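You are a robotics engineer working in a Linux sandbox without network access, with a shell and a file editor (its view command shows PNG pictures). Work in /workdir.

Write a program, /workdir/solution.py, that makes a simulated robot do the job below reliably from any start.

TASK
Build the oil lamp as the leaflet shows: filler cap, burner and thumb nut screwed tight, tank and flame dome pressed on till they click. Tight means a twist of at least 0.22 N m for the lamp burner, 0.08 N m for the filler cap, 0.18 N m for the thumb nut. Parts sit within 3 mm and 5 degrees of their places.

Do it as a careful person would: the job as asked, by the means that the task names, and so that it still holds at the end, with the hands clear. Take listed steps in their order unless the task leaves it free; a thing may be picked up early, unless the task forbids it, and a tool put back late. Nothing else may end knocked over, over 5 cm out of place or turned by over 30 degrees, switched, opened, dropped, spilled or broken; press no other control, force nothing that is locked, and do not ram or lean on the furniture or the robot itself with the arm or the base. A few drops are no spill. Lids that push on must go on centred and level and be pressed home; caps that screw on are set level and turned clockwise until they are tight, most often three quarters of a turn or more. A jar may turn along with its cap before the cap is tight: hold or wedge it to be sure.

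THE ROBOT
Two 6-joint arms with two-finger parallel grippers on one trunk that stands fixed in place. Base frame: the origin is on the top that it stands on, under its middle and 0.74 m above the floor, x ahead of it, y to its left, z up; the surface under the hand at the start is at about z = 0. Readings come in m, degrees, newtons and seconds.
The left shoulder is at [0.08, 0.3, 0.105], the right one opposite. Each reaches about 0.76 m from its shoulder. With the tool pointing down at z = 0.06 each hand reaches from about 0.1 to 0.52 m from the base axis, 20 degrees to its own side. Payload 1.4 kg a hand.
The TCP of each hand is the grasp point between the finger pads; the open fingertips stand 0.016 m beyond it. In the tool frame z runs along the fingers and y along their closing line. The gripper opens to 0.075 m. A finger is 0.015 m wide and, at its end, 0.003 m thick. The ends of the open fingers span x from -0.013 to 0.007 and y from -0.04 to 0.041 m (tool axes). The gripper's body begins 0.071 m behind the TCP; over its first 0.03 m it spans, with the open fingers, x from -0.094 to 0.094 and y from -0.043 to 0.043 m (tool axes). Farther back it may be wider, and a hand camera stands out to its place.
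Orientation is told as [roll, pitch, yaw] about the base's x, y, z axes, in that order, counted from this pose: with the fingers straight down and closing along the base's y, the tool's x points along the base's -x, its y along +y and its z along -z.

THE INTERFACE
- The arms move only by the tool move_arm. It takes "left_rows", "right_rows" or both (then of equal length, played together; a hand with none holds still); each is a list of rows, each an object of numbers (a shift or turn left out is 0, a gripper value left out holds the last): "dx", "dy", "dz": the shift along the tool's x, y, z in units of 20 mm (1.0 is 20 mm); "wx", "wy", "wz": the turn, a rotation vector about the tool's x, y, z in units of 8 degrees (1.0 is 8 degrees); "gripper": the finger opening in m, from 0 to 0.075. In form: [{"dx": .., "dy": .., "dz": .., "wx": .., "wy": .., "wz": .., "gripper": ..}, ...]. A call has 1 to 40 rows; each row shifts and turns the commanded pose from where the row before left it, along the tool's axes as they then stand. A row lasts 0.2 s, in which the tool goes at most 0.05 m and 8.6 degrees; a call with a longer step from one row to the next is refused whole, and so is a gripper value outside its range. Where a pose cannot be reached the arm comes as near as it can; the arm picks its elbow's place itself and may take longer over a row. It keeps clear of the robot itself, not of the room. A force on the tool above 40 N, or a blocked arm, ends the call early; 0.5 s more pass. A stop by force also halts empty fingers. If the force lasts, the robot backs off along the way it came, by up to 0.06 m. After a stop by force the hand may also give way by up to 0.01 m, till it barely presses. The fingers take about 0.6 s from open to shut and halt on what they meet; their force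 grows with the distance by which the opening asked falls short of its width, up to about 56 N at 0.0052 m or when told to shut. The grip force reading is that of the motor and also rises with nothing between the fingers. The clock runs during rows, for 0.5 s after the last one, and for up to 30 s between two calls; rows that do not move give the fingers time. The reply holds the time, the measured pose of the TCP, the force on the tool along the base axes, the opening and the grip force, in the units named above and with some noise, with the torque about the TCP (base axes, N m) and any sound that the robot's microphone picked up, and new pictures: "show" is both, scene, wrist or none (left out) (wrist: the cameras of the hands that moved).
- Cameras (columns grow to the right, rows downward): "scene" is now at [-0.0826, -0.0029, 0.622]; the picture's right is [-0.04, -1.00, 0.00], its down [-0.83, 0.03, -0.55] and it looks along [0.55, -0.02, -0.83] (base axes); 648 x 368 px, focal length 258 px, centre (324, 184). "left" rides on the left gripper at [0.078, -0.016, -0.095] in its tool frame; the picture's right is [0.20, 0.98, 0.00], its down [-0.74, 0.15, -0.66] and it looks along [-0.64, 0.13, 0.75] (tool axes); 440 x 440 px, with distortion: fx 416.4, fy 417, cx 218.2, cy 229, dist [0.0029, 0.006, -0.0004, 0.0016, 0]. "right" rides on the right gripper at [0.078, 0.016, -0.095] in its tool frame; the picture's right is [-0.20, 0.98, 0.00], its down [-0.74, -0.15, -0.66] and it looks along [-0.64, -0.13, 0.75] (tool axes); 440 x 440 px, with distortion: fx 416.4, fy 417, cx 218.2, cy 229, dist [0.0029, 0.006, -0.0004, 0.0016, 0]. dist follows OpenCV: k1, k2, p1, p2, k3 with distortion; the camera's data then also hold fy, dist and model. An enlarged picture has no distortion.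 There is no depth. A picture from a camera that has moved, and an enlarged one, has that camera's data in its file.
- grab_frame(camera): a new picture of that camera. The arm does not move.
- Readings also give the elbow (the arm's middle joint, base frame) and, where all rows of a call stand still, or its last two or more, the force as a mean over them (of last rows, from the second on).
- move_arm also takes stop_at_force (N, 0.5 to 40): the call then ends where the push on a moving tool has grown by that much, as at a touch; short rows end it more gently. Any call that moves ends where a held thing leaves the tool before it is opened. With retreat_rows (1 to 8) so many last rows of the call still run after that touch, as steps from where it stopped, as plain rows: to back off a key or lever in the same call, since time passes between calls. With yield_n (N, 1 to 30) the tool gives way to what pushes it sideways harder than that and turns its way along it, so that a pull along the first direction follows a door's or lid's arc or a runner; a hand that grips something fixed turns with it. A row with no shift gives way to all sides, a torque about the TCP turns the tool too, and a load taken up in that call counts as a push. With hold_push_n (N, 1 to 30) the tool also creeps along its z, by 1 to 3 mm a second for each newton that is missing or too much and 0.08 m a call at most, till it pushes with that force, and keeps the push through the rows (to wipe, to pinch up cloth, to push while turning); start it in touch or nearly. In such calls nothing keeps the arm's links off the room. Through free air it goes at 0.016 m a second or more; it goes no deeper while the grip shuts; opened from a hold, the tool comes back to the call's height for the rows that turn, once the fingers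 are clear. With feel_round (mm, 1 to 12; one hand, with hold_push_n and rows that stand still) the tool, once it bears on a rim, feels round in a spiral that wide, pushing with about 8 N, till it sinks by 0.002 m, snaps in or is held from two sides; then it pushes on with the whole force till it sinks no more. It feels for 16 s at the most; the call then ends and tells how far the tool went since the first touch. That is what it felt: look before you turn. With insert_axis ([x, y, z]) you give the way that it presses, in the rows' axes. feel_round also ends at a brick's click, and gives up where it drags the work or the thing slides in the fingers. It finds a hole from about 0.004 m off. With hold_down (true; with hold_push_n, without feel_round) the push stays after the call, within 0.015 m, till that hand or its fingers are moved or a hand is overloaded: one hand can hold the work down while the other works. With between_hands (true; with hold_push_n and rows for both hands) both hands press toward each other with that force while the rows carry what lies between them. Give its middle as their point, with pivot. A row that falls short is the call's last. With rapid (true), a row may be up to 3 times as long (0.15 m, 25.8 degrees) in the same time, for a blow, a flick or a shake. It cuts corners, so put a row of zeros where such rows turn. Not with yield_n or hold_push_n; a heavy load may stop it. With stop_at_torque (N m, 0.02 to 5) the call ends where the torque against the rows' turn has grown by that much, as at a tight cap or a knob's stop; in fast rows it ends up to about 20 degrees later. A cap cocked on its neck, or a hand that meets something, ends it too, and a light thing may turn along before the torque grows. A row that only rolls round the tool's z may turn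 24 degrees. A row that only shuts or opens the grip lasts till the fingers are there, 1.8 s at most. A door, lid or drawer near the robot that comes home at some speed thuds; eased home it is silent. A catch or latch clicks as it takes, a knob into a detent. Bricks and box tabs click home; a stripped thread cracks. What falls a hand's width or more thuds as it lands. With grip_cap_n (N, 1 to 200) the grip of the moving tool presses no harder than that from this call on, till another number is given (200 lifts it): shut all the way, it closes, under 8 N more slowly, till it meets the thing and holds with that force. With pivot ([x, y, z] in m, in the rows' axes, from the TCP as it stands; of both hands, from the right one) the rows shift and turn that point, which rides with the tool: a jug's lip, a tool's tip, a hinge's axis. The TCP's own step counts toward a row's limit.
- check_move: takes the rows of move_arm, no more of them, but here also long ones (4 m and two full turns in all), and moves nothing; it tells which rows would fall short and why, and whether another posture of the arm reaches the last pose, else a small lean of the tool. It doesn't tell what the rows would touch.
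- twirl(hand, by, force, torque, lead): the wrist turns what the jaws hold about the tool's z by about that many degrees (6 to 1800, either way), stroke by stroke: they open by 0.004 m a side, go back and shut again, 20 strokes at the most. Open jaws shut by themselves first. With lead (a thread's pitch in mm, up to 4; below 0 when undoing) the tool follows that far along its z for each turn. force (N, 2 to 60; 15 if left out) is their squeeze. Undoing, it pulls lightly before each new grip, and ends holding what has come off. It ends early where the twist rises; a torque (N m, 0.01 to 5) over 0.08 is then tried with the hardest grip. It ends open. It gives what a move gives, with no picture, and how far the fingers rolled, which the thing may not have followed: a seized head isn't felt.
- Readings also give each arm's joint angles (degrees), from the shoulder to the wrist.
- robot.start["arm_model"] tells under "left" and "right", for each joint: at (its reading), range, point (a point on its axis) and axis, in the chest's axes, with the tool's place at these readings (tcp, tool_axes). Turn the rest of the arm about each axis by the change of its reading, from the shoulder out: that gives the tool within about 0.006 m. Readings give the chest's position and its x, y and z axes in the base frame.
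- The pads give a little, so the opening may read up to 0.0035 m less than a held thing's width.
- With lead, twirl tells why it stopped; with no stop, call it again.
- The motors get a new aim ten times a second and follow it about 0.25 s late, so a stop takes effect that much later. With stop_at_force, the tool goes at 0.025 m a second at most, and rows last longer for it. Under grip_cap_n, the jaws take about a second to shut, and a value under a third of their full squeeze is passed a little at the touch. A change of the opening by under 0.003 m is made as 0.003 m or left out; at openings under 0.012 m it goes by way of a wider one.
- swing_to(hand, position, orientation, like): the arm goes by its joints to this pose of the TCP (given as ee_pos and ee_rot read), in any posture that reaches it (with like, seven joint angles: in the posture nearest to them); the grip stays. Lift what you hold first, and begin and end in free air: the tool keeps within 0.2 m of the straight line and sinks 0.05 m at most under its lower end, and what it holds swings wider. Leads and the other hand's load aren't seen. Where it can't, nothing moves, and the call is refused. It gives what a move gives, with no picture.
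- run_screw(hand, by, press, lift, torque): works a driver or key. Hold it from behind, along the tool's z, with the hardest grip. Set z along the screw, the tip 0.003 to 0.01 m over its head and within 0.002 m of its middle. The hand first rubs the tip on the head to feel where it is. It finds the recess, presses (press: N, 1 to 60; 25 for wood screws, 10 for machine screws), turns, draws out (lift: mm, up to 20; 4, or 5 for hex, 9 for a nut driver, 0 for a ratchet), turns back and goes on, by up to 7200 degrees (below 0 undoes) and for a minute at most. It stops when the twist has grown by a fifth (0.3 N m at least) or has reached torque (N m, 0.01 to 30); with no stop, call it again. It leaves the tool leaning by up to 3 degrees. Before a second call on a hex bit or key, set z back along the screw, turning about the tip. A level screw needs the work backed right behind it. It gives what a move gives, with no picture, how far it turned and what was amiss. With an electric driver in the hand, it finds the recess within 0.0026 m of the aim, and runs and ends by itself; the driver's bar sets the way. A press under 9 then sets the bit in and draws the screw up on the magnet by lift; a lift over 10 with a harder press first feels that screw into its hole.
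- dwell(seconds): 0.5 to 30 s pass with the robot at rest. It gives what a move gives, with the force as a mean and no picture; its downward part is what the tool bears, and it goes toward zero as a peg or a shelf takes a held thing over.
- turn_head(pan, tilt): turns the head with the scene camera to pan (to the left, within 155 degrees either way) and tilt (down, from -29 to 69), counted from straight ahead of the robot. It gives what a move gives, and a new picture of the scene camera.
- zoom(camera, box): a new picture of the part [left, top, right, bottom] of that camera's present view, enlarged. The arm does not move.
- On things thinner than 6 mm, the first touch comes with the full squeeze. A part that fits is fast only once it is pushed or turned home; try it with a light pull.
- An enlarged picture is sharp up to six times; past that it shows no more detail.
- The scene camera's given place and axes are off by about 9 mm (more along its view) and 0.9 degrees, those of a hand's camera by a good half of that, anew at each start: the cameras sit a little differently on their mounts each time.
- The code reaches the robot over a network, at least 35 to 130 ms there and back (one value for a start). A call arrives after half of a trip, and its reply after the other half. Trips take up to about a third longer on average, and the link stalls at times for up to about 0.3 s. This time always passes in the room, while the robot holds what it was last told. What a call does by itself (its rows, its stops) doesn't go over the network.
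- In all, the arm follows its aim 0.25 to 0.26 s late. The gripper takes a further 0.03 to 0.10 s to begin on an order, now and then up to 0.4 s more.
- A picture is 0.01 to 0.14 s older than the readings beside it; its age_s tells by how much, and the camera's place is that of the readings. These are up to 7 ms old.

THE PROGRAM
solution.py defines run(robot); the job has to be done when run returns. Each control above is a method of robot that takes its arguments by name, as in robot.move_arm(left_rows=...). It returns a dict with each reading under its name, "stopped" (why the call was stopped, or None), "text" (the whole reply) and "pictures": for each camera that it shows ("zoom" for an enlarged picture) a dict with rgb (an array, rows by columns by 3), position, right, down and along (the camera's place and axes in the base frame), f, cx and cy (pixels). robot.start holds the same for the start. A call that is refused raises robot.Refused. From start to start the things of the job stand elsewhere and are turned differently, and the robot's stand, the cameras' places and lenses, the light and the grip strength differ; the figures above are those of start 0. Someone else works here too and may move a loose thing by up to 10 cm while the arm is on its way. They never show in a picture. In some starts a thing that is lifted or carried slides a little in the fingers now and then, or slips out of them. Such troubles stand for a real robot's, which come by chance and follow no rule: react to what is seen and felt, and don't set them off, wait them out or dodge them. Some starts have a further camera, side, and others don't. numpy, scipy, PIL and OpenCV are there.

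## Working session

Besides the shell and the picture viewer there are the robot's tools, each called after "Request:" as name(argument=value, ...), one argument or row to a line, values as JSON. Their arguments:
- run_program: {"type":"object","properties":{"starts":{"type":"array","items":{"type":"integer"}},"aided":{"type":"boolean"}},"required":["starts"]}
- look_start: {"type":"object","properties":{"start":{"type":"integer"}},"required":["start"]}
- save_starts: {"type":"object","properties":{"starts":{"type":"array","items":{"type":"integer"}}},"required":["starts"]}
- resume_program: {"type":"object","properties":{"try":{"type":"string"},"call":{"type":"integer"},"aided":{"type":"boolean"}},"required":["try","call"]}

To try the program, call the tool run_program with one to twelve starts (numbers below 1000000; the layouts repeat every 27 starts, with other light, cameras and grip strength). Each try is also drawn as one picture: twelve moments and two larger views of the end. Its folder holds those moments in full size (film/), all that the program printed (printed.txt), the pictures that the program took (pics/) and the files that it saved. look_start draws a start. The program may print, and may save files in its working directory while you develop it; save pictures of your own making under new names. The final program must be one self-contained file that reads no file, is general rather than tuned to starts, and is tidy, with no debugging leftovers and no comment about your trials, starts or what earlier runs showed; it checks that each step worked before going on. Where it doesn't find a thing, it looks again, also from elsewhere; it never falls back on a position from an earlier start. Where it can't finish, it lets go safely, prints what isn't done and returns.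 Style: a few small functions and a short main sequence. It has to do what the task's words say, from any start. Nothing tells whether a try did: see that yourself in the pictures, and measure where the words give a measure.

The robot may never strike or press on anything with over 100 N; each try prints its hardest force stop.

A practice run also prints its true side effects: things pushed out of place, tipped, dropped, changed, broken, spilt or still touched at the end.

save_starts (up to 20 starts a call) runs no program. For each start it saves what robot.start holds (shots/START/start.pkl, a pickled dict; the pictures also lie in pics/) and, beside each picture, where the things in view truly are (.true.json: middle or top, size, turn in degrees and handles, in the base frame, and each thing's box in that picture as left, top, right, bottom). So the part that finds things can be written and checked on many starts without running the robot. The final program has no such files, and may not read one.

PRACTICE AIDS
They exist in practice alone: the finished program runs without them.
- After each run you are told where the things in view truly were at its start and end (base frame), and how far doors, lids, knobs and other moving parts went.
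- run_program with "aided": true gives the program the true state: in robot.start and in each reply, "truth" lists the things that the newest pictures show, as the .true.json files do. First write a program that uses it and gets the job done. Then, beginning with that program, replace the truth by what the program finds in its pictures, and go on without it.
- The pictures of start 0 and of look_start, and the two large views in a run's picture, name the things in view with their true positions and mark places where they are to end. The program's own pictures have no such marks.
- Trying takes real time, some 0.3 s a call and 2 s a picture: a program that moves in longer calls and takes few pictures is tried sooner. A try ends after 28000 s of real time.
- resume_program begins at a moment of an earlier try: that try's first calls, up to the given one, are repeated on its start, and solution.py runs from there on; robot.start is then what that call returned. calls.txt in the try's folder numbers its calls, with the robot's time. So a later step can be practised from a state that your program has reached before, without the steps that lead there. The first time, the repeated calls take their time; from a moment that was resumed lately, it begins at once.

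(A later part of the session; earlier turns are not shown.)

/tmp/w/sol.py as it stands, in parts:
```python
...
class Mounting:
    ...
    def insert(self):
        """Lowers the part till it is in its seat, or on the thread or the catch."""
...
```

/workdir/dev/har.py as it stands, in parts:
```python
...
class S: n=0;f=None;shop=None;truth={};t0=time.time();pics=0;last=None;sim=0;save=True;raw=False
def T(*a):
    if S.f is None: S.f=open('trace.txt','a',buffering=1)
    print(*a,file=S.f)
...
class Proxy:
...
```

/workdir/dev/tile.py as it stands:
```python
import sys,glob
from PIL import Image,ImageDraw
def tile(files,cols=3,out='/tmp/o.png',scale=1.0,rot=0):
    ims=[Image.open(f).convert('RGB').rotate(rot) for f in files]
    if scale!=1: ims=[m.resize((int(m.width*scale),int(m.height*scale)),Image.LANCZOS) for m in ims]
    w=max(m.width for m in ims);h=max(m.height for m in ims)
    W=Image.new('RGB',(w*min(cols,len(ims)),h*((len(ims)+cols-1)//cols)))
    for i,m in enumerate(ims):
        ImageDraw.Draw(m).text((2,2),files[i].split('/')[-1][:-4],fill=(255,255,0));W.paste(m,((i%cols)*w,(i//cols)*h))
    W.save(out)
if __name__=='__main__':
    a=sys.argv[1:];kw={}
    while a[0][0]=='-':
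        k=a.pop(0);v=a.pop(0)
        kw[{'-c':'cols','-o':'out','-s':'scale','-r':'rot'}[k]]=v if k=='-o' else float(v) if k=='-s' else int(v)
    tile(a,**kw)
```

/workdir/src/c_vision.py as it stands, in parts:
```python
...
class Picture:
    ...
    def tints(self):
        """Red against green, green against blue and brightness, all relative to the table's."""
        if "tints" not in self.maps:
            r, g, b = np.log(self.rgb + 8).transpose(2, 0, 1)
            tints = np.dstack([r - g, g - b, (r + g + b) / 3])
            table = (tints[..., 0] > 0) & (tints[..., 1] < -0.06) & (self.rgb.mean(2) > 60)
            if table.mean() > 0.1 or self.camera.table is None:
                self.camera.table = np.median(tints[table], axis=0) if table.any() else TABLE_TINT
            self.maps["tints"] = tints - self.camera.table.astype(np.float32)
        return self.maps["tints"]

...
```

```bash
cd /workdir && G=$(awk '/> mount nut/{c=1} c' runs/033_start65/trace.txt | grep -o '#[0-9]* look [RL]' | head -6 | tr -d '#' | cut -d' ' -f1 | tr '\n' ' '); echo $G; set -- $G; python3 dev/tile.py -c 4 -s 0.7 -o /tmp/w/a.png runs/034_start74/v805_review.jpg runs/034_start74/v809.jpg runs/034_start74/v828.jpg runs/034_start74/v847.jpg runs/034_start69/v928_review.jpg runs/034_start69/v932.jpg runs/034_start69/v954.jpg runs/034_start69/v969.jpg runs/033_start65/v$1.jpg runs/033_start65/v$2.jpg runs/033_start65/v$5.jpg runs/033_start65/v$6.jpg
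```

```text
661 663 674 678 682 683
```

View /tmp/w/a.png

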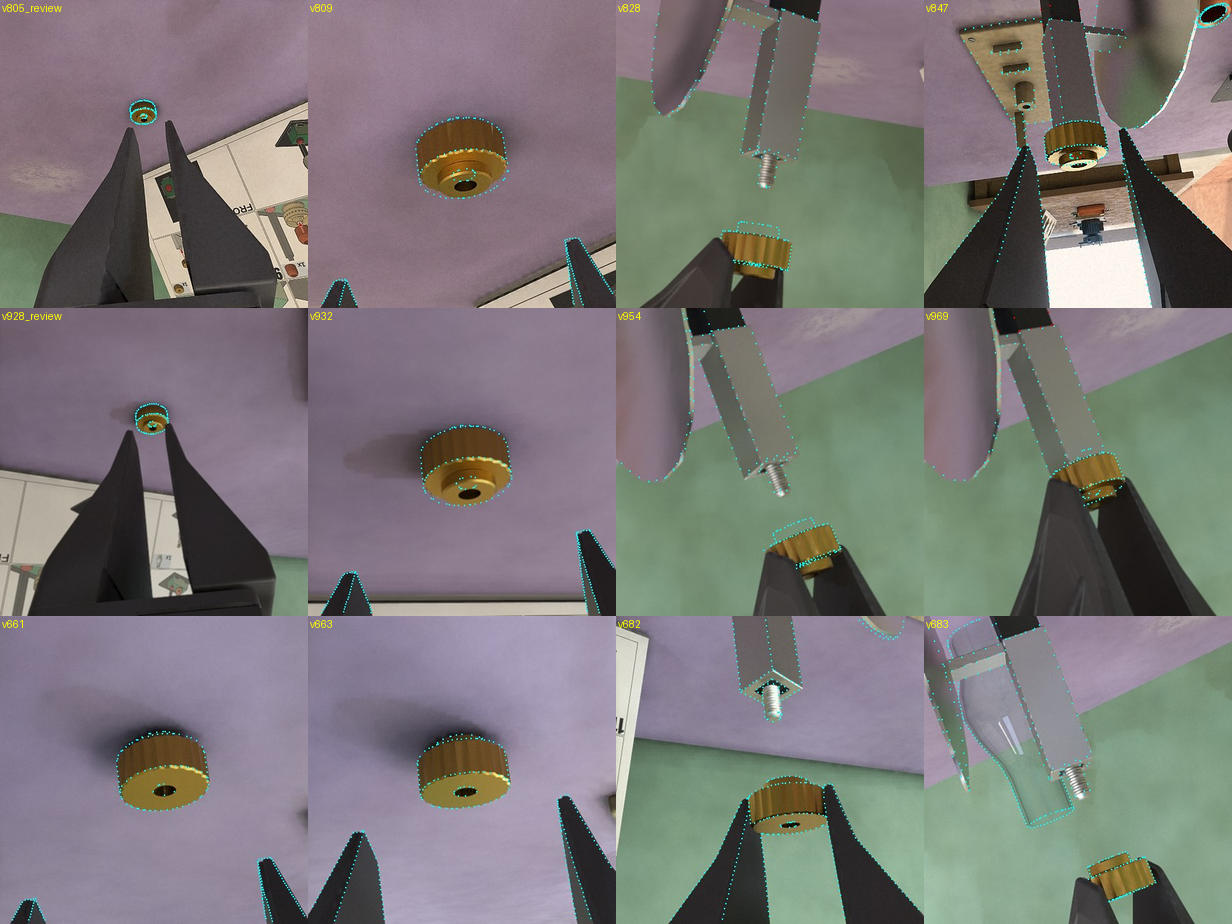

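```bash
cd /tmp/w && cat > t75.py <<'E'
import glob,numpy as np,cv2
from PIL import Image
rows=[]
fs=sorted(glob.glob('/workdir/runs/03[0-4]_*/pics/000_*.png'))+sorted(glob.glob('/workdir/shots/*/pics/000_*.png'))
for f in fs:
    rgb=cv2.GaussianBlur(np.float32(Image.open(f).convert('RGB')),(0,0),0.8)
    r,g,b=np.log(rgb+8).transpose(2,0,1);t=np.dstack([r-g,g-b,(r+g+b)/3])
    old=(t[...,0]>0)&(t[...,1]<-0.06)&(rgb.mean(2)>60);new=(t[...,0]-t[...,1]>0.1)&(t[...,1]<-0.03)&(rgb.mean(2)>50)
    m=lambda k:np.median(t[k],axis=0) if k.any() else np.zeros(3)
    rows.append((f.split('/')[-3]+f[-10:-4],old.mean(),new.mean(),*m(old),*m(new)))
A=np.array([r[1:] for r in rows]);np.set_printoptions(precision=3,suppress=True)
print(len(rows));print('new tint pct',np.percentile(A[:,5:],(0,1,10,50,90,99,100),axis=0));print('purple',np.percentile(A[:,5]-A[:,6],(0,1,10,50,90,99,100)))
for r in rows:
    if abs(r[1]-r[2])>0.08 or np.abs(np.subtract(r[3:5],r[6:8])).max()>0.006: print(r[0],np.array(r[1:]))
E
python3 t75.py
```

```text
159
new tint pct [[-0.048 -0.209  4.647]
 [ 0.036 -0.202  4.765]
 [ 0.086 -0.164  4.852]
 [ 0.115 -0.134  4.971]
 [ 0.144 -0.105  5.066]
 [ 0.176 -0.085  5.162]
 [ 0.186 -0.076  5.196]]
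purple [0.152 0.204 0.226 0.247 0.271 0.292 0.32 ]
034_start77_scene [ 0.003  0.32   0.028 -0.114  4.817 -0.048 -0.201  5.015]
6_right [ 0.375  0.47   0.158 -0.08   4.84   0.155 -0.076  4.838]
```

```bash
cd /workdir && cat dev/fake.py; cat dev/f3.py
```

```text
"""kinematic stand-in robot with the true world given: checks the planning code only"""
from har import *
def make(start):
    import json
    p=pickle.load(open('/workdir/shots/%d/start.pkl'%start,'rb'))
    L=pickle.load(open('/workdir/runs/013_start%d/log.pkl'%start,'rb'));tr={t['name']:t for e in L[:2] for t in e['truth']}
    class R:
        start=p
        check_move=lambda **k:{'text':''}
    shop=Shop(R);w=shop.world
    for n,th in shop.things.items():
        t=tr[TN[n]]
        X=shift(*t['centre'])@turn(2,t['yaw'])@turn(0,-t['tilt'])@turn(2,-46.6*(t['tilt']==90))@shift(*-th.mesh.centre) if n=='reflector' else shift(*t['centre'][:2],0 if n=='rack' else t['centre'][2]-t['size'][2]/2)@turn(2,t['yaw'])
        if n=='washer' and t['tilt']>5: X=shift(*t['centre'][:2],.018)
        w.put(th,X,doubt())
    for a in shop.arms: a.hand.q=PARKED.copy();a.grip=lambda *a:None
    shop.park=lambda *a:None
    shop.top.edges=np.array([(-.4,-.5),(1,.3)]);w.put(shop.top,np.eye(4),doubt(),shop.things['rack'])
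    return shop
STARTS=(0,1,2,3,4,6,7,8,9,10,11,12)
def place(shop,spot=(.25,0,0)):
    w=shop.world;spot=np.array(spot);st=shop.things['stand'];w.put(st,shift(*spot)@turn(2,heading(spot-base_of('left'))-62),doubt())
def seat(shop,names):
    for n in names:
        t=shop.things[n];shop.world.put(t,shift(*np.multiply(STEPS[n].seat,MM)),doubt(),shop.host_of(t));t.mounted=True
if __name__=='__main__':
  for s in STARTS:
    shop=make(s);place(shop);seat(shop,list(STEPS)[:7]);th=shop.things['reflector'];t=time.time();W=takings(shop,th);t1=time.time()-t
    o=[s,'roll %.0f'%np.degrees(np.arcsin(shop.world.pose(th)[2,0])),'sleeve',sum(w[2].grip.width>5 for w in W),'rim',sum(w[2].grip.width<5 for w in W),W and '%.1f %s %s'%(W[0][0],W[0][1].name,ch(W[0][2])),'%.1fs'%t1]
    t=time.time();a,c=plan_mount(shop,th);o+=['| direct',a and a.name+' '+ch(c),'%.1fs'%(time.time()-t)]
    t=time.time()
    try: X,a,c=find_laying(shop,th,W[:40]);o+=['| lay',X[:2,3]*1e3,a.name,ch(c)]
    except Trouble as e: o+=[e]
    print(*o,'%.1fs'%(time.time()-t))
from fake import *
def settled(th,X):
    if th.name in ANGULAR: return X
    r=min(RESTS[th.name],key=lambda r:abs(r[0]-lean(X)));return shift(*X[:2,3])@resting(th,r,heading(X[:,2])-90)@turn(2,37)
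def chainplan(shop,th,n=4):
    shop.wanted=th
    o=[]
    for k in range(n):
        t=time.time();a,c=plan_mount(shop,th)
        if a: return o+['MOUNT '+a.name[0]+' '+ch(c)]
        W=takings(shop,th)
        if not W: return o+['NO TAKING']
        try: X,a,c=find_laying(shop,th,W)
        except Trouble as e: return o+[str(e).upper()]
        o+=['lay %s L%.0f r%.0f %s %s (%.0fs)'%((X[:2,3]*1e3).round(),lean(X),np.degrees(np.arcsin(X[2,0])),a.name[0],ch(c),time.time()-t)];shop.world.put(th,settled(th,X),doubt())
    return o+['LOOP']
if __name__=='__main__':
    for s in ():
        shop=make(s);place(shop);seat(shop,list(STEPS)[:7]);print(s,*chainplan(shop,shop.things['reflector']))
    rng=np.random.default_rng(0)
    for n in sys.argv[1:]:
      for rest in RESTS[n][n!='wick':]:
        for k in range(3):
            shop=make(1);place(shop);seat(shop,list(STEPS)[:list(STEPS).index(n)]);th=shop.things[n];shop.wanted=th
            sp,room=free_spots(shop,th,NOWHERE);sp=sp[length(sp-(.25,0,0))<.33];p=sp[rng.integers(len(sp))]
            shop.world.put(th,shift(*p)@resting(th,rest,rng.uniform(0,360)),doubt());print(n,rest,(p[:2]*1e3).round(),*chainplan(shop,th))
```

```bash
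cd /workdir && python3 - <<'E'
import sys; sys.path.insert(0,'dev'); from sub import sub
sub('c_vision.py',('table = (tints[..., 0] > 0) & (tints[..., 1] < -0.06) & (self.rgb.mean(2) > 60)','table = (tints[..., 0] > tints[..., 1] + 0.11) & (tints[..., 1] < -0.04) & (self.rgb.mean(2) > 55)'))
E
cat >> dev/drv.py <<'E'
class Overtime(BaseException): pass
def cap(minutes):
    f=Proxy.__getattr__
    def g(s,name):
        if time.time()-S.t0>60*minutes and not name.startswith('__') and name!='r': raise Overtime()
        return f(s,name)
    Proxy.__getattr__=g
_go=go
def go(robot,minutes=60):
    cap(minutes)
    try: _go(robot)
    except Overtime: T('!! OVERTIME')
E
F=""; for s in 70 71 76 72 73 75; do f=$(ls -t runs/034_start$s/v*_survey.jpg | head -1); F="$F $f"; ls runs/034_start$s/trouble* | tail -1; done; python3 - $F <<'E'
import sys
from PIL import Image
ims=[Image.open(f) for f in sys.argv[1:]];W,H=ims[0].size
out=Image.new('RGB',(3*560,2*480))
for i,im in enumerate(ims): out.paste(im.crop((W//2-330,H//2-230,W//2+230,H//2+250)),(i%3*560,i//3*480))
out.save('/tmp/w/a.png')
E
```

```text
runs/034_start70/trouble996.pkl
runs/034_start71/trouble989.pkl
runs/034_start76/trouble998.pkl
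runs/034_start72/trouble930.pkl
runs/034_start73/trouble980.pkl
runs/034_start75/trouble930.pkl
```

View /tmp/w/a.png

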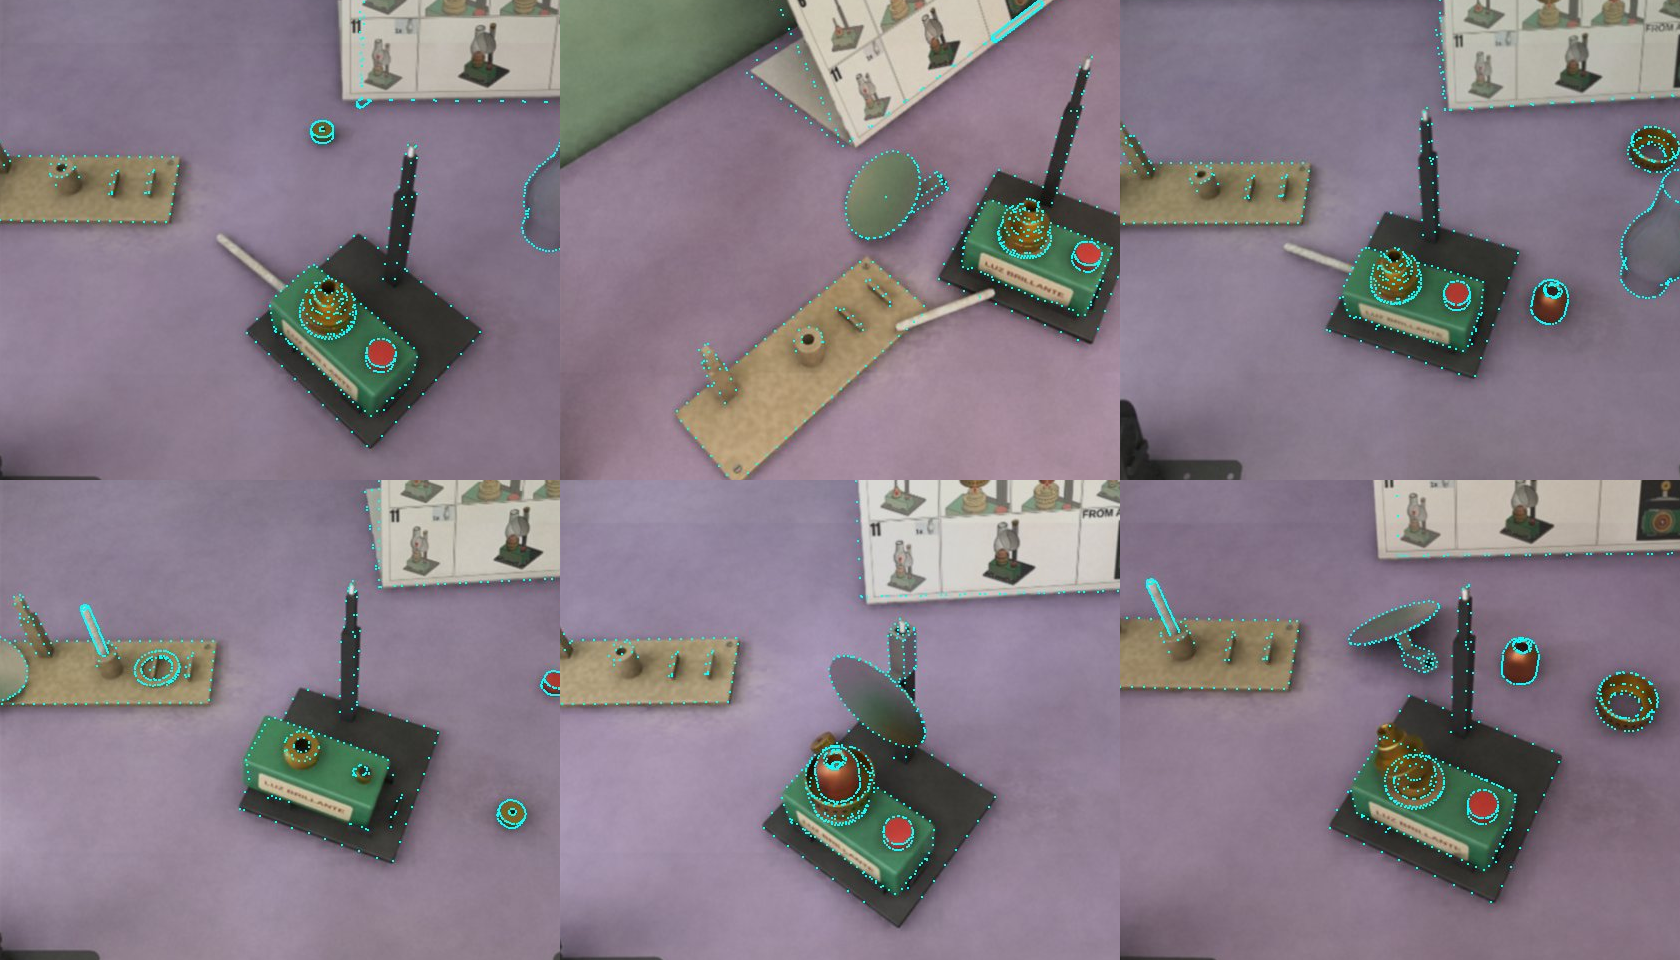

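```bash
cd /workdir; ls; wc -l src/*.py; cat dev/drv.py; cat dev/driver.py; cat solution.py
```

```text
bak
dev
pics
runs
shots
solution.py
src
start0
   280 src/a_geometry.py
   179 src/b_things.py
   434 src/c_vision.py
   278 src/d_arm.py
   361 src/e_shop.py
   462 src/f_job.py
   418 src/g_mount.py
  2412 total
from har import *
def final(shop):
    o=[]
    for n in STEPS:
        t=shop.things[n]
        if t.known() and t.mounted: o.append('%s %.1f/%.1f/%.1f'%(n,*off_seat(shop,t)))
    T('== final',' '.join(o))
_build=g_mount.build
def build(shop,part):
    S.part=part.name+':'
    if part.name=='tank': calib(shop);T(report(shop));checkpoint(shop,'ready')
    r=_build(shop,part);T('== built',part.name,r,'t%.0f real %.0f cpu %.0f'%(S.sim,time.time()-S.t0,time.process_time()));S.shop=shop
    return r
g_mount.build=build
def go(robot):
    try: g_mount.run(Proxy(robot));final(S.shop)
    except Exception:
        import traceback;T('!! CRASH\n'+'\n'.join(l[:160] for l in traceback.format_exc().split('\n') if '^^' not in l and 'har.py' not in l and "T('>'" not in l)[-900:])
def twist_probe(n):
    f=Screwing.tighten
    def g(sc):
        f(sc);arm=sc.arm;s0=sc.spin();A=arm.aim;ax=shift(*(arm.aim@inverse(sc.grasp))[:3,3]);o=[]
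        for k in range(1,n):
            r=arm.play([ax@turn(2,-1.5*k)@inverse(ax)@A]*4);o.append('%.1f:%.1f/%.2f'%(1.5*k,wrapped(s0-sc.spin()),r[arm.name+'_torque'][2])+extra(r))
        T('== TW',sc.part.name,*o);arm.relax()
    Screwing.tighten=g
def inject(share=0.4,names=None):
    import random
    rng=random.Random(os.getcwd());pending={n for n in STEPS if (n in names if names else rng.random()<share)};T('== drops',sorted(pending))
    f=Arm.go_along
    def g(arm,path):
        if arm.load and arm.load.name in pending and len(path)>4:
            pending.discard(arm.load.name);arm.move(path[:rng.randint(2,len(path))]);p=arm.world.pose(arm.load)
            T('!! injected at',p[:3,3]*1e3,'lean %.0f'%lean(p));arm.grip(min(arm.gap+0.02,OPEN));arm.play([arm.aim]*3);arm.grip(0,30)
            raise Trouble('dropped')
        f(arm,path)
    Arm.go_along=g
class Overtime(BaseException): pass
def cap(minutes):
    f=Proxy.__getattr__
    def g(s,name):
        if time.time()-S.t0>60*minutes and not name.startswith('__') and name!='r': raise Overtime()
        return f(s,name)
    Proxy.__getattr__=g
_go=go
def go(robot,minutes=60):
    cap(minutes)
    try: _go(robot)
    except Overtime: T('!! OVERTIME')
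import sys; sys.path.insert(0,'/workdir/dev')
from drv import *
def run(robot):
    go(robot)
import sys; sys.path.insert(0,'/workdir/dev')
from drv import *
def run(robot):
    inject(0.35)
    go(robot)
```

```bash
cd /workdir; cat src/g_mount.py
```

```text
from f_job import *


# ---------------------------------------------------------------- mounting

PITCH = 1.5
GENTLE = 8


def focus_of(shop, part):
    """Where the cameras look while the part goes to its seat."""
    return carry(shop.seat_of(part), STEPS[part.name].focus * MM * UP)


def off_seat(shop, part):
    """How far the part is beside and above its seat (mm), and how far it is turned out of it."""
    T = inverse(shop.seat_of(part)) @ shop.world.pose(part)
    at_mouth = carry(T, max(STEPS[part.name].entry * MM - T[2, 3], 0) * UP)
    return length(at_mouth[:2]) / MM, T[2, 3] / MM, max(lean(T), abs(heading(T[:, 0])) * (part.name in ANGULAR))


def in_place(shop, part):
    beside, above, askew = off_seat(shop, part)
    return beside < 3.5 and abs(above) < 2.5 and askew < (4.5 if part.mesh.radius > 0.03 else 7)


def entered(shop, part):
    """Whether the part is already on its way into its seat."""
    if not (part.known() and shop.host_of(part) in shop.lamp()):
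        return False
    beside, above, askew = off_seat(shop, part)
    return beside < 5 and askew < 10 and -8 < above < STEPS[part.name].entry - 3


def sight_seated(shop, part, cameras, height=0.5):
    """Measures a part that should be so many mm above its seat; tells whether it showed."""
    step, host = STEPS[part.name], shop.host_of(part)
    shop.world.put(part, shift(*np.add(step.seat, height * UP) * MM), doubt(1.2, 1.2 * (part.name in ANGULAR), 0.5, 2), host)
    return any([part in shop.look(camera, focus_of(shop, part), step.view * MM + 0.01, [*supports(shop, part), part])
                for camera in cameras])


def supports(shop, part):
    """What tells the place of the part's seat, the plainest first."""
    host, names = shop.host_of(part), ("tank", "reflector")[:1 + (part.name == "nut")]
    return [*(thing for thing in map(shop.things.get, names) if thing.mounted and thing is not host), host]


def plan_mount(shop, part, but=()):
    """The best arm and grasp for taking the part and mounting it, if there is one."""
    rooms, merits, options = {arm: lamp_room(shop, arm, part, but) for arm in shop.arms}, {}, [(-np.inf, None, None)]
    for merit, arm, choice, held in takings(shop, part, but):
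        if fit_to_mount(part, choice, held):
            key = arm, id(choice.frame if part.name in ANGULAR else choice.grip), choice.tilt, choice.askew
            if key not in merits:
                merits[key] = mountings(shop, rooms[arm], part, held)[0]
            options.append((merit + merits[key], arm, choice))
    return max(options, key=lambda option: option[0])[1:]


def make_room(shop, part):
    """Moves a loose thing that is in the way of taking or mounting the part, or else the part itself."""
    here, seat, free = shop.world.pose(part)[:3, 3], shop.seat_of(part)[:3, 3], bool(takings(shop, part))
    avoid = np.vstack([point * (1, 1, 0) + 0.09 * corners((-1, 0, 1), (-1, 0, 1), [0]) for point in (here, seat)])
    crowd = loose_near(shop, seat if free else here, part)[:3]
    for but in [[thing] for thing in crowd] + [crowd] * (len(crowd) > 1):
        if (plan_mount(shop, part, but)[0] if free else takings(shop, part, but)) and takings(shop, but[0]):
            return set_aside(shop, but[0], avoid)
    set_aside(shop, part)


class Mounting:
    """Brings the part in an arm's grip into its seat, watched by both hands."""

    def __init__(self, shop, arm):
        self.shop, self.world, self.arm, self.part = shop, shop.world, arm, arm.load
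        self.step, self.host, self.watchers = STEPS[arm.load.name], shop.host_of(arm.load), [arm.camera]
        self.merit, self.planned = mountings(shop, lamp_room(shop, arm, self.part), self.part, self.held())

    def held(self):
        return self.world.seen_from(self.arm.hand, self.part)

    def goal(self, height):
        """The tool's pose that has the part so many mm above its seat."""
        seat = self.shop.seat_of(self.part)
        seat = seat if self.part.name in ANGULAR else spun_like(seat, self.planned @ self.held())
        return seat @ shift(z=height * MM) @ inverse(self.held())

    def height(self):
        """How much farther the part can go down while it is held (mm)."""
        return off_seat(self.shop, self.part)[1] - drop_of(self.held())

    def measure(self):
        """Fits the part and its host from each watching camera; gives what each of them saw."""
        self.world.loosen(self.host, doubt(0.05, 0.1, 0.2, 0.1))
        things, focus = [*supports(self.shop, self.part), self.part], focus_of(self.shop, self.part)
        views = [self.shop.look(camera, focus, self.step.view * MM, things) for camera in self.watchers]
        check_grip(self.arm)
        return views

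    def watch(self):
        """Measures, and tells how many cameras saw both the part and its host."""
        views = self.measure()
        if not any(thing.in_lamp() for seen in views for thing in seen):
            raise Trouble("the lamp is not where it was")
        if not any(self.part in seen for seen in views):
            raise Trouble(f"the {self.part.name} has shifted in the grip")
        return sum(self.part in seen and self.host in seen for seen in views)

    def call_watcher(self):
        """Brings the other hand's camera to look across the latest line of sight; if it can't come, the head helps."""
        if self.arm.other.gap < 0.9 * OPEN:
            self.arm.other.grip(OPEN)
        arm, room, mouth = self.arm, Room(self.arm.other), carry(self.shop.seat_of(self.part), self.step.entry * MM * UP)
        lower = arm_balls(arm.name, joints_for(arm.name, self.goal(0)), hand_balls(arm.name, OPEN))
        room.others = np.vstack([room.others, lower])
        latest = unit((mouth - self.world.pose(self.watchers[-1])[:3, 3]) * (1, 1, 0))
        hidden = [thing for thing in self.shop.things.values() if thing.mounted or thing is self.part]
        views = self.shop.viewpoints(room, mouth, (0.2, 0.25, 0.3), hidden,
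                                     lambda way: 8 * len(self.watchers) * abs(np.cross(latest, way)[2]) + 4 * way[2])
        if self.shop.turn_to(views, alone=False):
            self.watchers = [arm.camera, arm.other.camera]
        elif self.shop.head not in self.watchers:
            self.watchers.append(self.shop.head)

    def line_up(self, height, play):
        self.arm.glide(self.goal(height), stop_at_force=12)
        for tries in range(6):
            self.watch()
            beside, _, askew = off_seat(self.shop, self.part)
            if beside < play and askew < 2:
                return
            self.arm.settle(self.goal(height), 0.8 * play * MM, self.held()[:3, 3], upward=0.3)
            if tries >= 2 and beside < 2.5 and askew < 4:
                return
        raise Trouble(f"the {self.part.name} does not line up")

    def approach(self):
        """Brings the part over its seat and makes sure that it is seen there from two sides."""
        arm = self.arm
        self.shop.park(arm.other)
        arm.travel(joints_for(arm.name, self.goal(self.step.clear + 10)))
        sight_load(self.shop, arm)
        self.call_watcher()
        self.watch()
        self.line_up(self.step.clear, 1.5)
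        if self.watch() < 2 or self.part.name in SLENDER:
            self.call_watcher()
            self.watch()

    def push(self, depth, force):
        """Goes so many mm straight down, or till the push has grown by the force."""
        self.arm.follow(self.arm.line(shift(z=-depth * MM) @ self.arm.pose(), 0.004), stop_at_force=force)
        self.arm.relax()

    def sink(self):
        """Pushes the part down, feeling round for the way if need be; tells whether it is caught."""
        firm = min(14, 0.7 * self.arm.choice.grip.force)
        for force in (GENTLE, firm, None, firm):
            beside, above, askew = off_seat(self.shop, self.part)
            on_rim = force != GENTLE and above > self.step.entry - 1 and (beside > 1.2 + self.step.play or askew > 4)
            if self.height() < self.step.catch or beside > 4 or askew > 6 or on_rim:
                break
            if force:
                self.push(self.height() + 2, force)
            else:
                self.arm.feel_down(3, 10)
            self.world.loosen(self.shop.things["stand"], doubt(0, 0.3, 0.5, 0))
            if force != GENTLE or self.step.twist or self.height() > self.step.catch:
                self.measure()
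        return self.height() < self.step.catch and off_seat(self.shop, self.part)[0] < 5

    def insert(self):
        """Lowers the part till it is in its seat, or on the thread or the catch."""
        for attempt in range(5):
            if attempt % 2 == 0 and attempt or not entered(self.shop, self.part):
                self.line_up(self.step.entry + 3, self.step.play)
            if self.sink():
                return
            self.call_watcher()
        raise Trouble(f"the {self.part.name} does not go in")

    def press(self):
        """Pushes ever harder till a click is heard."""
        for depth in (10, 15, 22):
            if not self.shop.clicked:
                self.push(depth, 36)
        if not self.shop.clicked:
            raise Trouble(f"the {self.part.name} does not click")

    def finish(self):
        """Lets go and checks the part's place."""
        let_go(self.shop, self.arm, self.host)
        if not (sight_seated(self.shop, self.part, self.watchers) and in_place(self.shop, self.part)):
            raise Trouble(f"the {self.part.name} does not show in its place")
        self.part.mounted = True


class Screwing:
    """Turns a part down its thread, stroke by stroke, about the axis of its seat."""

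    def __init__(self, shop, arm):
        self.shop, self.world, self.arm, self.part = shop, shop.world, arm, arm.load
        self.grasp, self.level = shop.world.seen_from(self.part, arm.hand), max(off_seat(shop, self.part)[1], 0)
        arm.load = None
        shop.world.hand_over(self.part, shop.host_of(self.part), doubt())
        shop.park(arm.other)
        self.room = lamp_room(shop, arm, self.part)

    def tool(self, spin, sunk=0.0):
        return self.shop.seat_of(self.part) @ shift(z=(self.level - sunk) * MM) @ turn(2, spin) @ self.grasp

    def spin(self):
        return heading((inverse(self.shop.seat_of(self.part)) @ self.arm.pose() @ inverse(self.grasp))[:, 0])

    def free(self, way):
        """How far the tool can turn on that way."""
        spin = self.spin()
        return max(itertools.takewhile(lambda a: self.room.ease(self.tool(spin + way * a), scale=1.6) > 3, range(5, 161, 5)), default=0)

    def stroke(self, step, torque):
        """Turns clockwise till the twist rises; gives whether it did, and how far the tool got."""
        spin = self.spin()
        path = [self.tool(spin - a, 0.5 + a * PITCH / 360) for a in np.arange(step, max(self.free(-1), 10) + 0.1, step)]
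        reply = self.arm.follow([joints_for(self.arm.name, T) for T in path], stop_at_torque=torque)
        turned = wrapped(spin - self.spin())
        self.level -= turned * PITCH / 360
        self.arm.relax()
        return "torque" in (reply["stopped"] or ""), turned

    def regrip(self):
        """Opens, turns back, measures the part's height and grips it again."""
        arm, part = self.arm, self.part
        arm.grip(opening(arm.choice.grip, 12))
        self.grasp = grasp_pose(part, np.eye(4), arm.choice)
        spin, back = self.spin(), self.free(1)
        arm.move([joints_for(arm.name, self.tool(spin + a)) for a in np.linspace(0, back, back // 7 + 2)])
        self.world.loosen(self.shop.things["stand"], doubt(0, 0.7, 1, 0))
        if not sight_seated(self.shop, part, [arm.camera], self.level) or not entered(self.shop, part):
            raise Trouble(f"the {part.name} is off its thread")
        self.level = max(off_seat(self.shop, part)[1], 0)
        arm.settle(self.tool(spin + back), MM)
        arm.grip(0, arm.choice.grip.force)
        check_grip(arm)

    def tighten(self):
        """The part is tight when the twist stops two strokes running, with the part down."""
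        twist, stops, left = STEPS[self.part.name].twist, 0, 3200
        while left > 0:
            if self.free(-1) < 30 or (stops and self.level >= 2):
                self.regrip()
            if self.free(-1) < 15:
                raise Trouble(f"no room to turn the {self.part.name}")
            stopped, turned = self.stroke(2.0 if stops else 4.0 if self.level < 2 else 6.0, twist + 0.11)
            stops, left = (stops + 1 if turned < 12 else 1) if stopped else 0, left - max(turned, 60)
            if stops >= 2 and self.level < 2:
                self.arm.load = self.part
                return
        raise Trouble(f"the {self.part.name} does not get tight")


def mount(shop, part):
    """One go at a part: it is mounted, or at least put where that is easier."""
    arm = next((arm for arm in shop.arms if arm.load is part), None)
    if arm is None:
        arm, choice = plan_mount(shop, part)
        if arm is None:
            return make_room(shop, part)
        take(shop, part, arm, choice)
        if not entered(shop, part):
            lift(shop, arm)
    job = Mounting(shop, arm)
    if not entered(shop, part):
        if job.merit < 0 or not fit_to_mount(part, arm.choice, job.held()):
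            return unload(shop, arm)
        job.approach()
        shop.clicked = False
    job.insert()
    if part.name in CLICKING:
        job.press()
    if job.step.twist:
        job.watchers = [arm.camera]
        Screwing(shop, arm).tighten()
    job.finish()


# ---------------------------------------------------------------- the whole job

def place_stand(shop, part):
    """Moves a part that is in the way of the stand or, once none is, the stand."""
    if stand_placed(shop, part):
        return
    path, blockers = plan_slide(shop)
    if blockers:
        return set_aside(shop, blockers[0], np.vstack([carry(T, PLATE) for T in path]))
    shop.allowance = max(misplacement(path[-1][:3, 3]), 0)
    while len(path) > 1:
        path = slide_on(shop, path)


def back_off(shop, arm):
    """Frees a hand after a trouble: with its load straight up, or else open and backward."""
    part = arm.load
    arm.relax()
    inside = part and part.name != "stand" and entered(shop, part)
    carried = part and part.name != "stand" and not inside
    if carried and grips(arm):
        away, arm.mishaps = shift(z=0.06) @ arm.pose(), arm.mishaps + 1
    else:
        if part:
            shop.world.hand_over(part, shop.host_of(part) if inside else None, doubt(5, 5, 3, 3))
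        if carried:
            shop.lose(part)
        arm.load, away = None, arm.pose() @ shift(z=-0.04)
        arm.grip(min(arm.gap + 0.015, OPEN))
    if arm.pose()[2, 3] < 0.3:
        arm.follow(arm.within_reach(away), stop_at_force=15)


def recover(shop):
    """Clears the view and finds out afresh where everything is."""
    for arm in shop.arms:
        back_off(shop, arm)
    shop.survey()
    for arm in shop.arms:
        if not arm.load:
            shop.scan(arm)


def sight(shop, thing):
    """Makes sure of a loose thing's place, looking from elsewhere if need be."""
    if thing.known():
        shop.inspect(thing)
    for arm in shop.arms:
        if not thing.known():
            shop.scan(arm)
    if not thing.known():
        raise Trouble(f"the {thing.name} is not to be seen")


def recheck(shop, part):
    """Looks from the side at a part that was left on the lamp: it is done, on its way, or else loose again."""
    step = STEPS[part.name]
    height, arm = np.clip(off_seat(shop, part)[1], 0.5, step.catch), shop.face(part)
    if not (arm and sight_seated(shop, part, [arm.camera], height) and entered(shop, part)):
        shop.world.hand_over(part, None, doubt(3, 3, 2, 2))
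    elif in_place(shop, part) and not step.twist and (shop.clicked or part.name not in CLICKING):
        part.mounted = True


def advance(shop, part):
    """Takes the next step toward having the part mounted."""
    holder = next((arm for arm in shop.arms if arm.load), None)
    if holder:
        sight_load(shop, holder)
        worthwhile = holder.load is part and holder.mishaps % 4 < 3 and shop.things["stand"].known()
        return mount(shop, part) if worthwhile else unload(shop, holder)
    if part in shop.lamp():
        recheck(shop, part)
        if part.mounted or not part.in_lamp():
            return
    elif not stand_placed(shop, part):
        sight(shop, shop.things["stand"])
        return place_stand(shop, part)
    else:
        sight(shop, part)
    if part.in_lamp() or stand_placed(shop, part):
        mount(shop, part)


def attempt(shop, task, *arguments):
    """Carries out a task, and tells whether it went without trouble."""
    try:
        task(*arguments)
    except Exception as trouble:
        print(trouble)
        shop.troubles += 1
        return False
    return True


def build(shop, part):
    """Keeps at a part till it is mounted; tells whether it is."""
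    shop.wanted, shop.troubles, shop.grasps, shop.clicked, smooth = part, 0, [], False, True
    for _ in range(20):
        smooth = (smooth or attempt(shop, recover, shop)) and attempt(shop, advance, shop, part)
        if part.mounted:
            return True
    return False


def lower_load(shop, arm):
    """Lowers the load where it is till it touches something, and lets go."""
    lowest = carry(shop.world.pose(arm.load), arm.load.mesh.points)[:, 2].min()
    arm.follow(arm.within_reach(shift(z=-lowest - 0.003) @ arm.pose()), stop_at_force=8)
    arm.relax()
    let_go(shop, arm)


def leave(shop):
    """Lays down whatever is held and takes the hands clear."""
    for arm in shop.arms:
        attempt(shop, back_off, shop, arm)
        for release in (unload, unload, lower_load):
            if arm.load:
                attempt(shop, release, shop, arm)
        attempt(shop, shop.park, arm)


def run(robot):
    shop = Shop(robot)
    attempt(shop, shop.get_ready)
    for name in STEPS:
        if not build(shop, shop.things[name]):
            break
    leave(shop)
    undone = [name for name in STEPS if not shop.things[name].mounted]
    print("not done: " + ", ".join(undone) if undone else "the lamp is built")
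```

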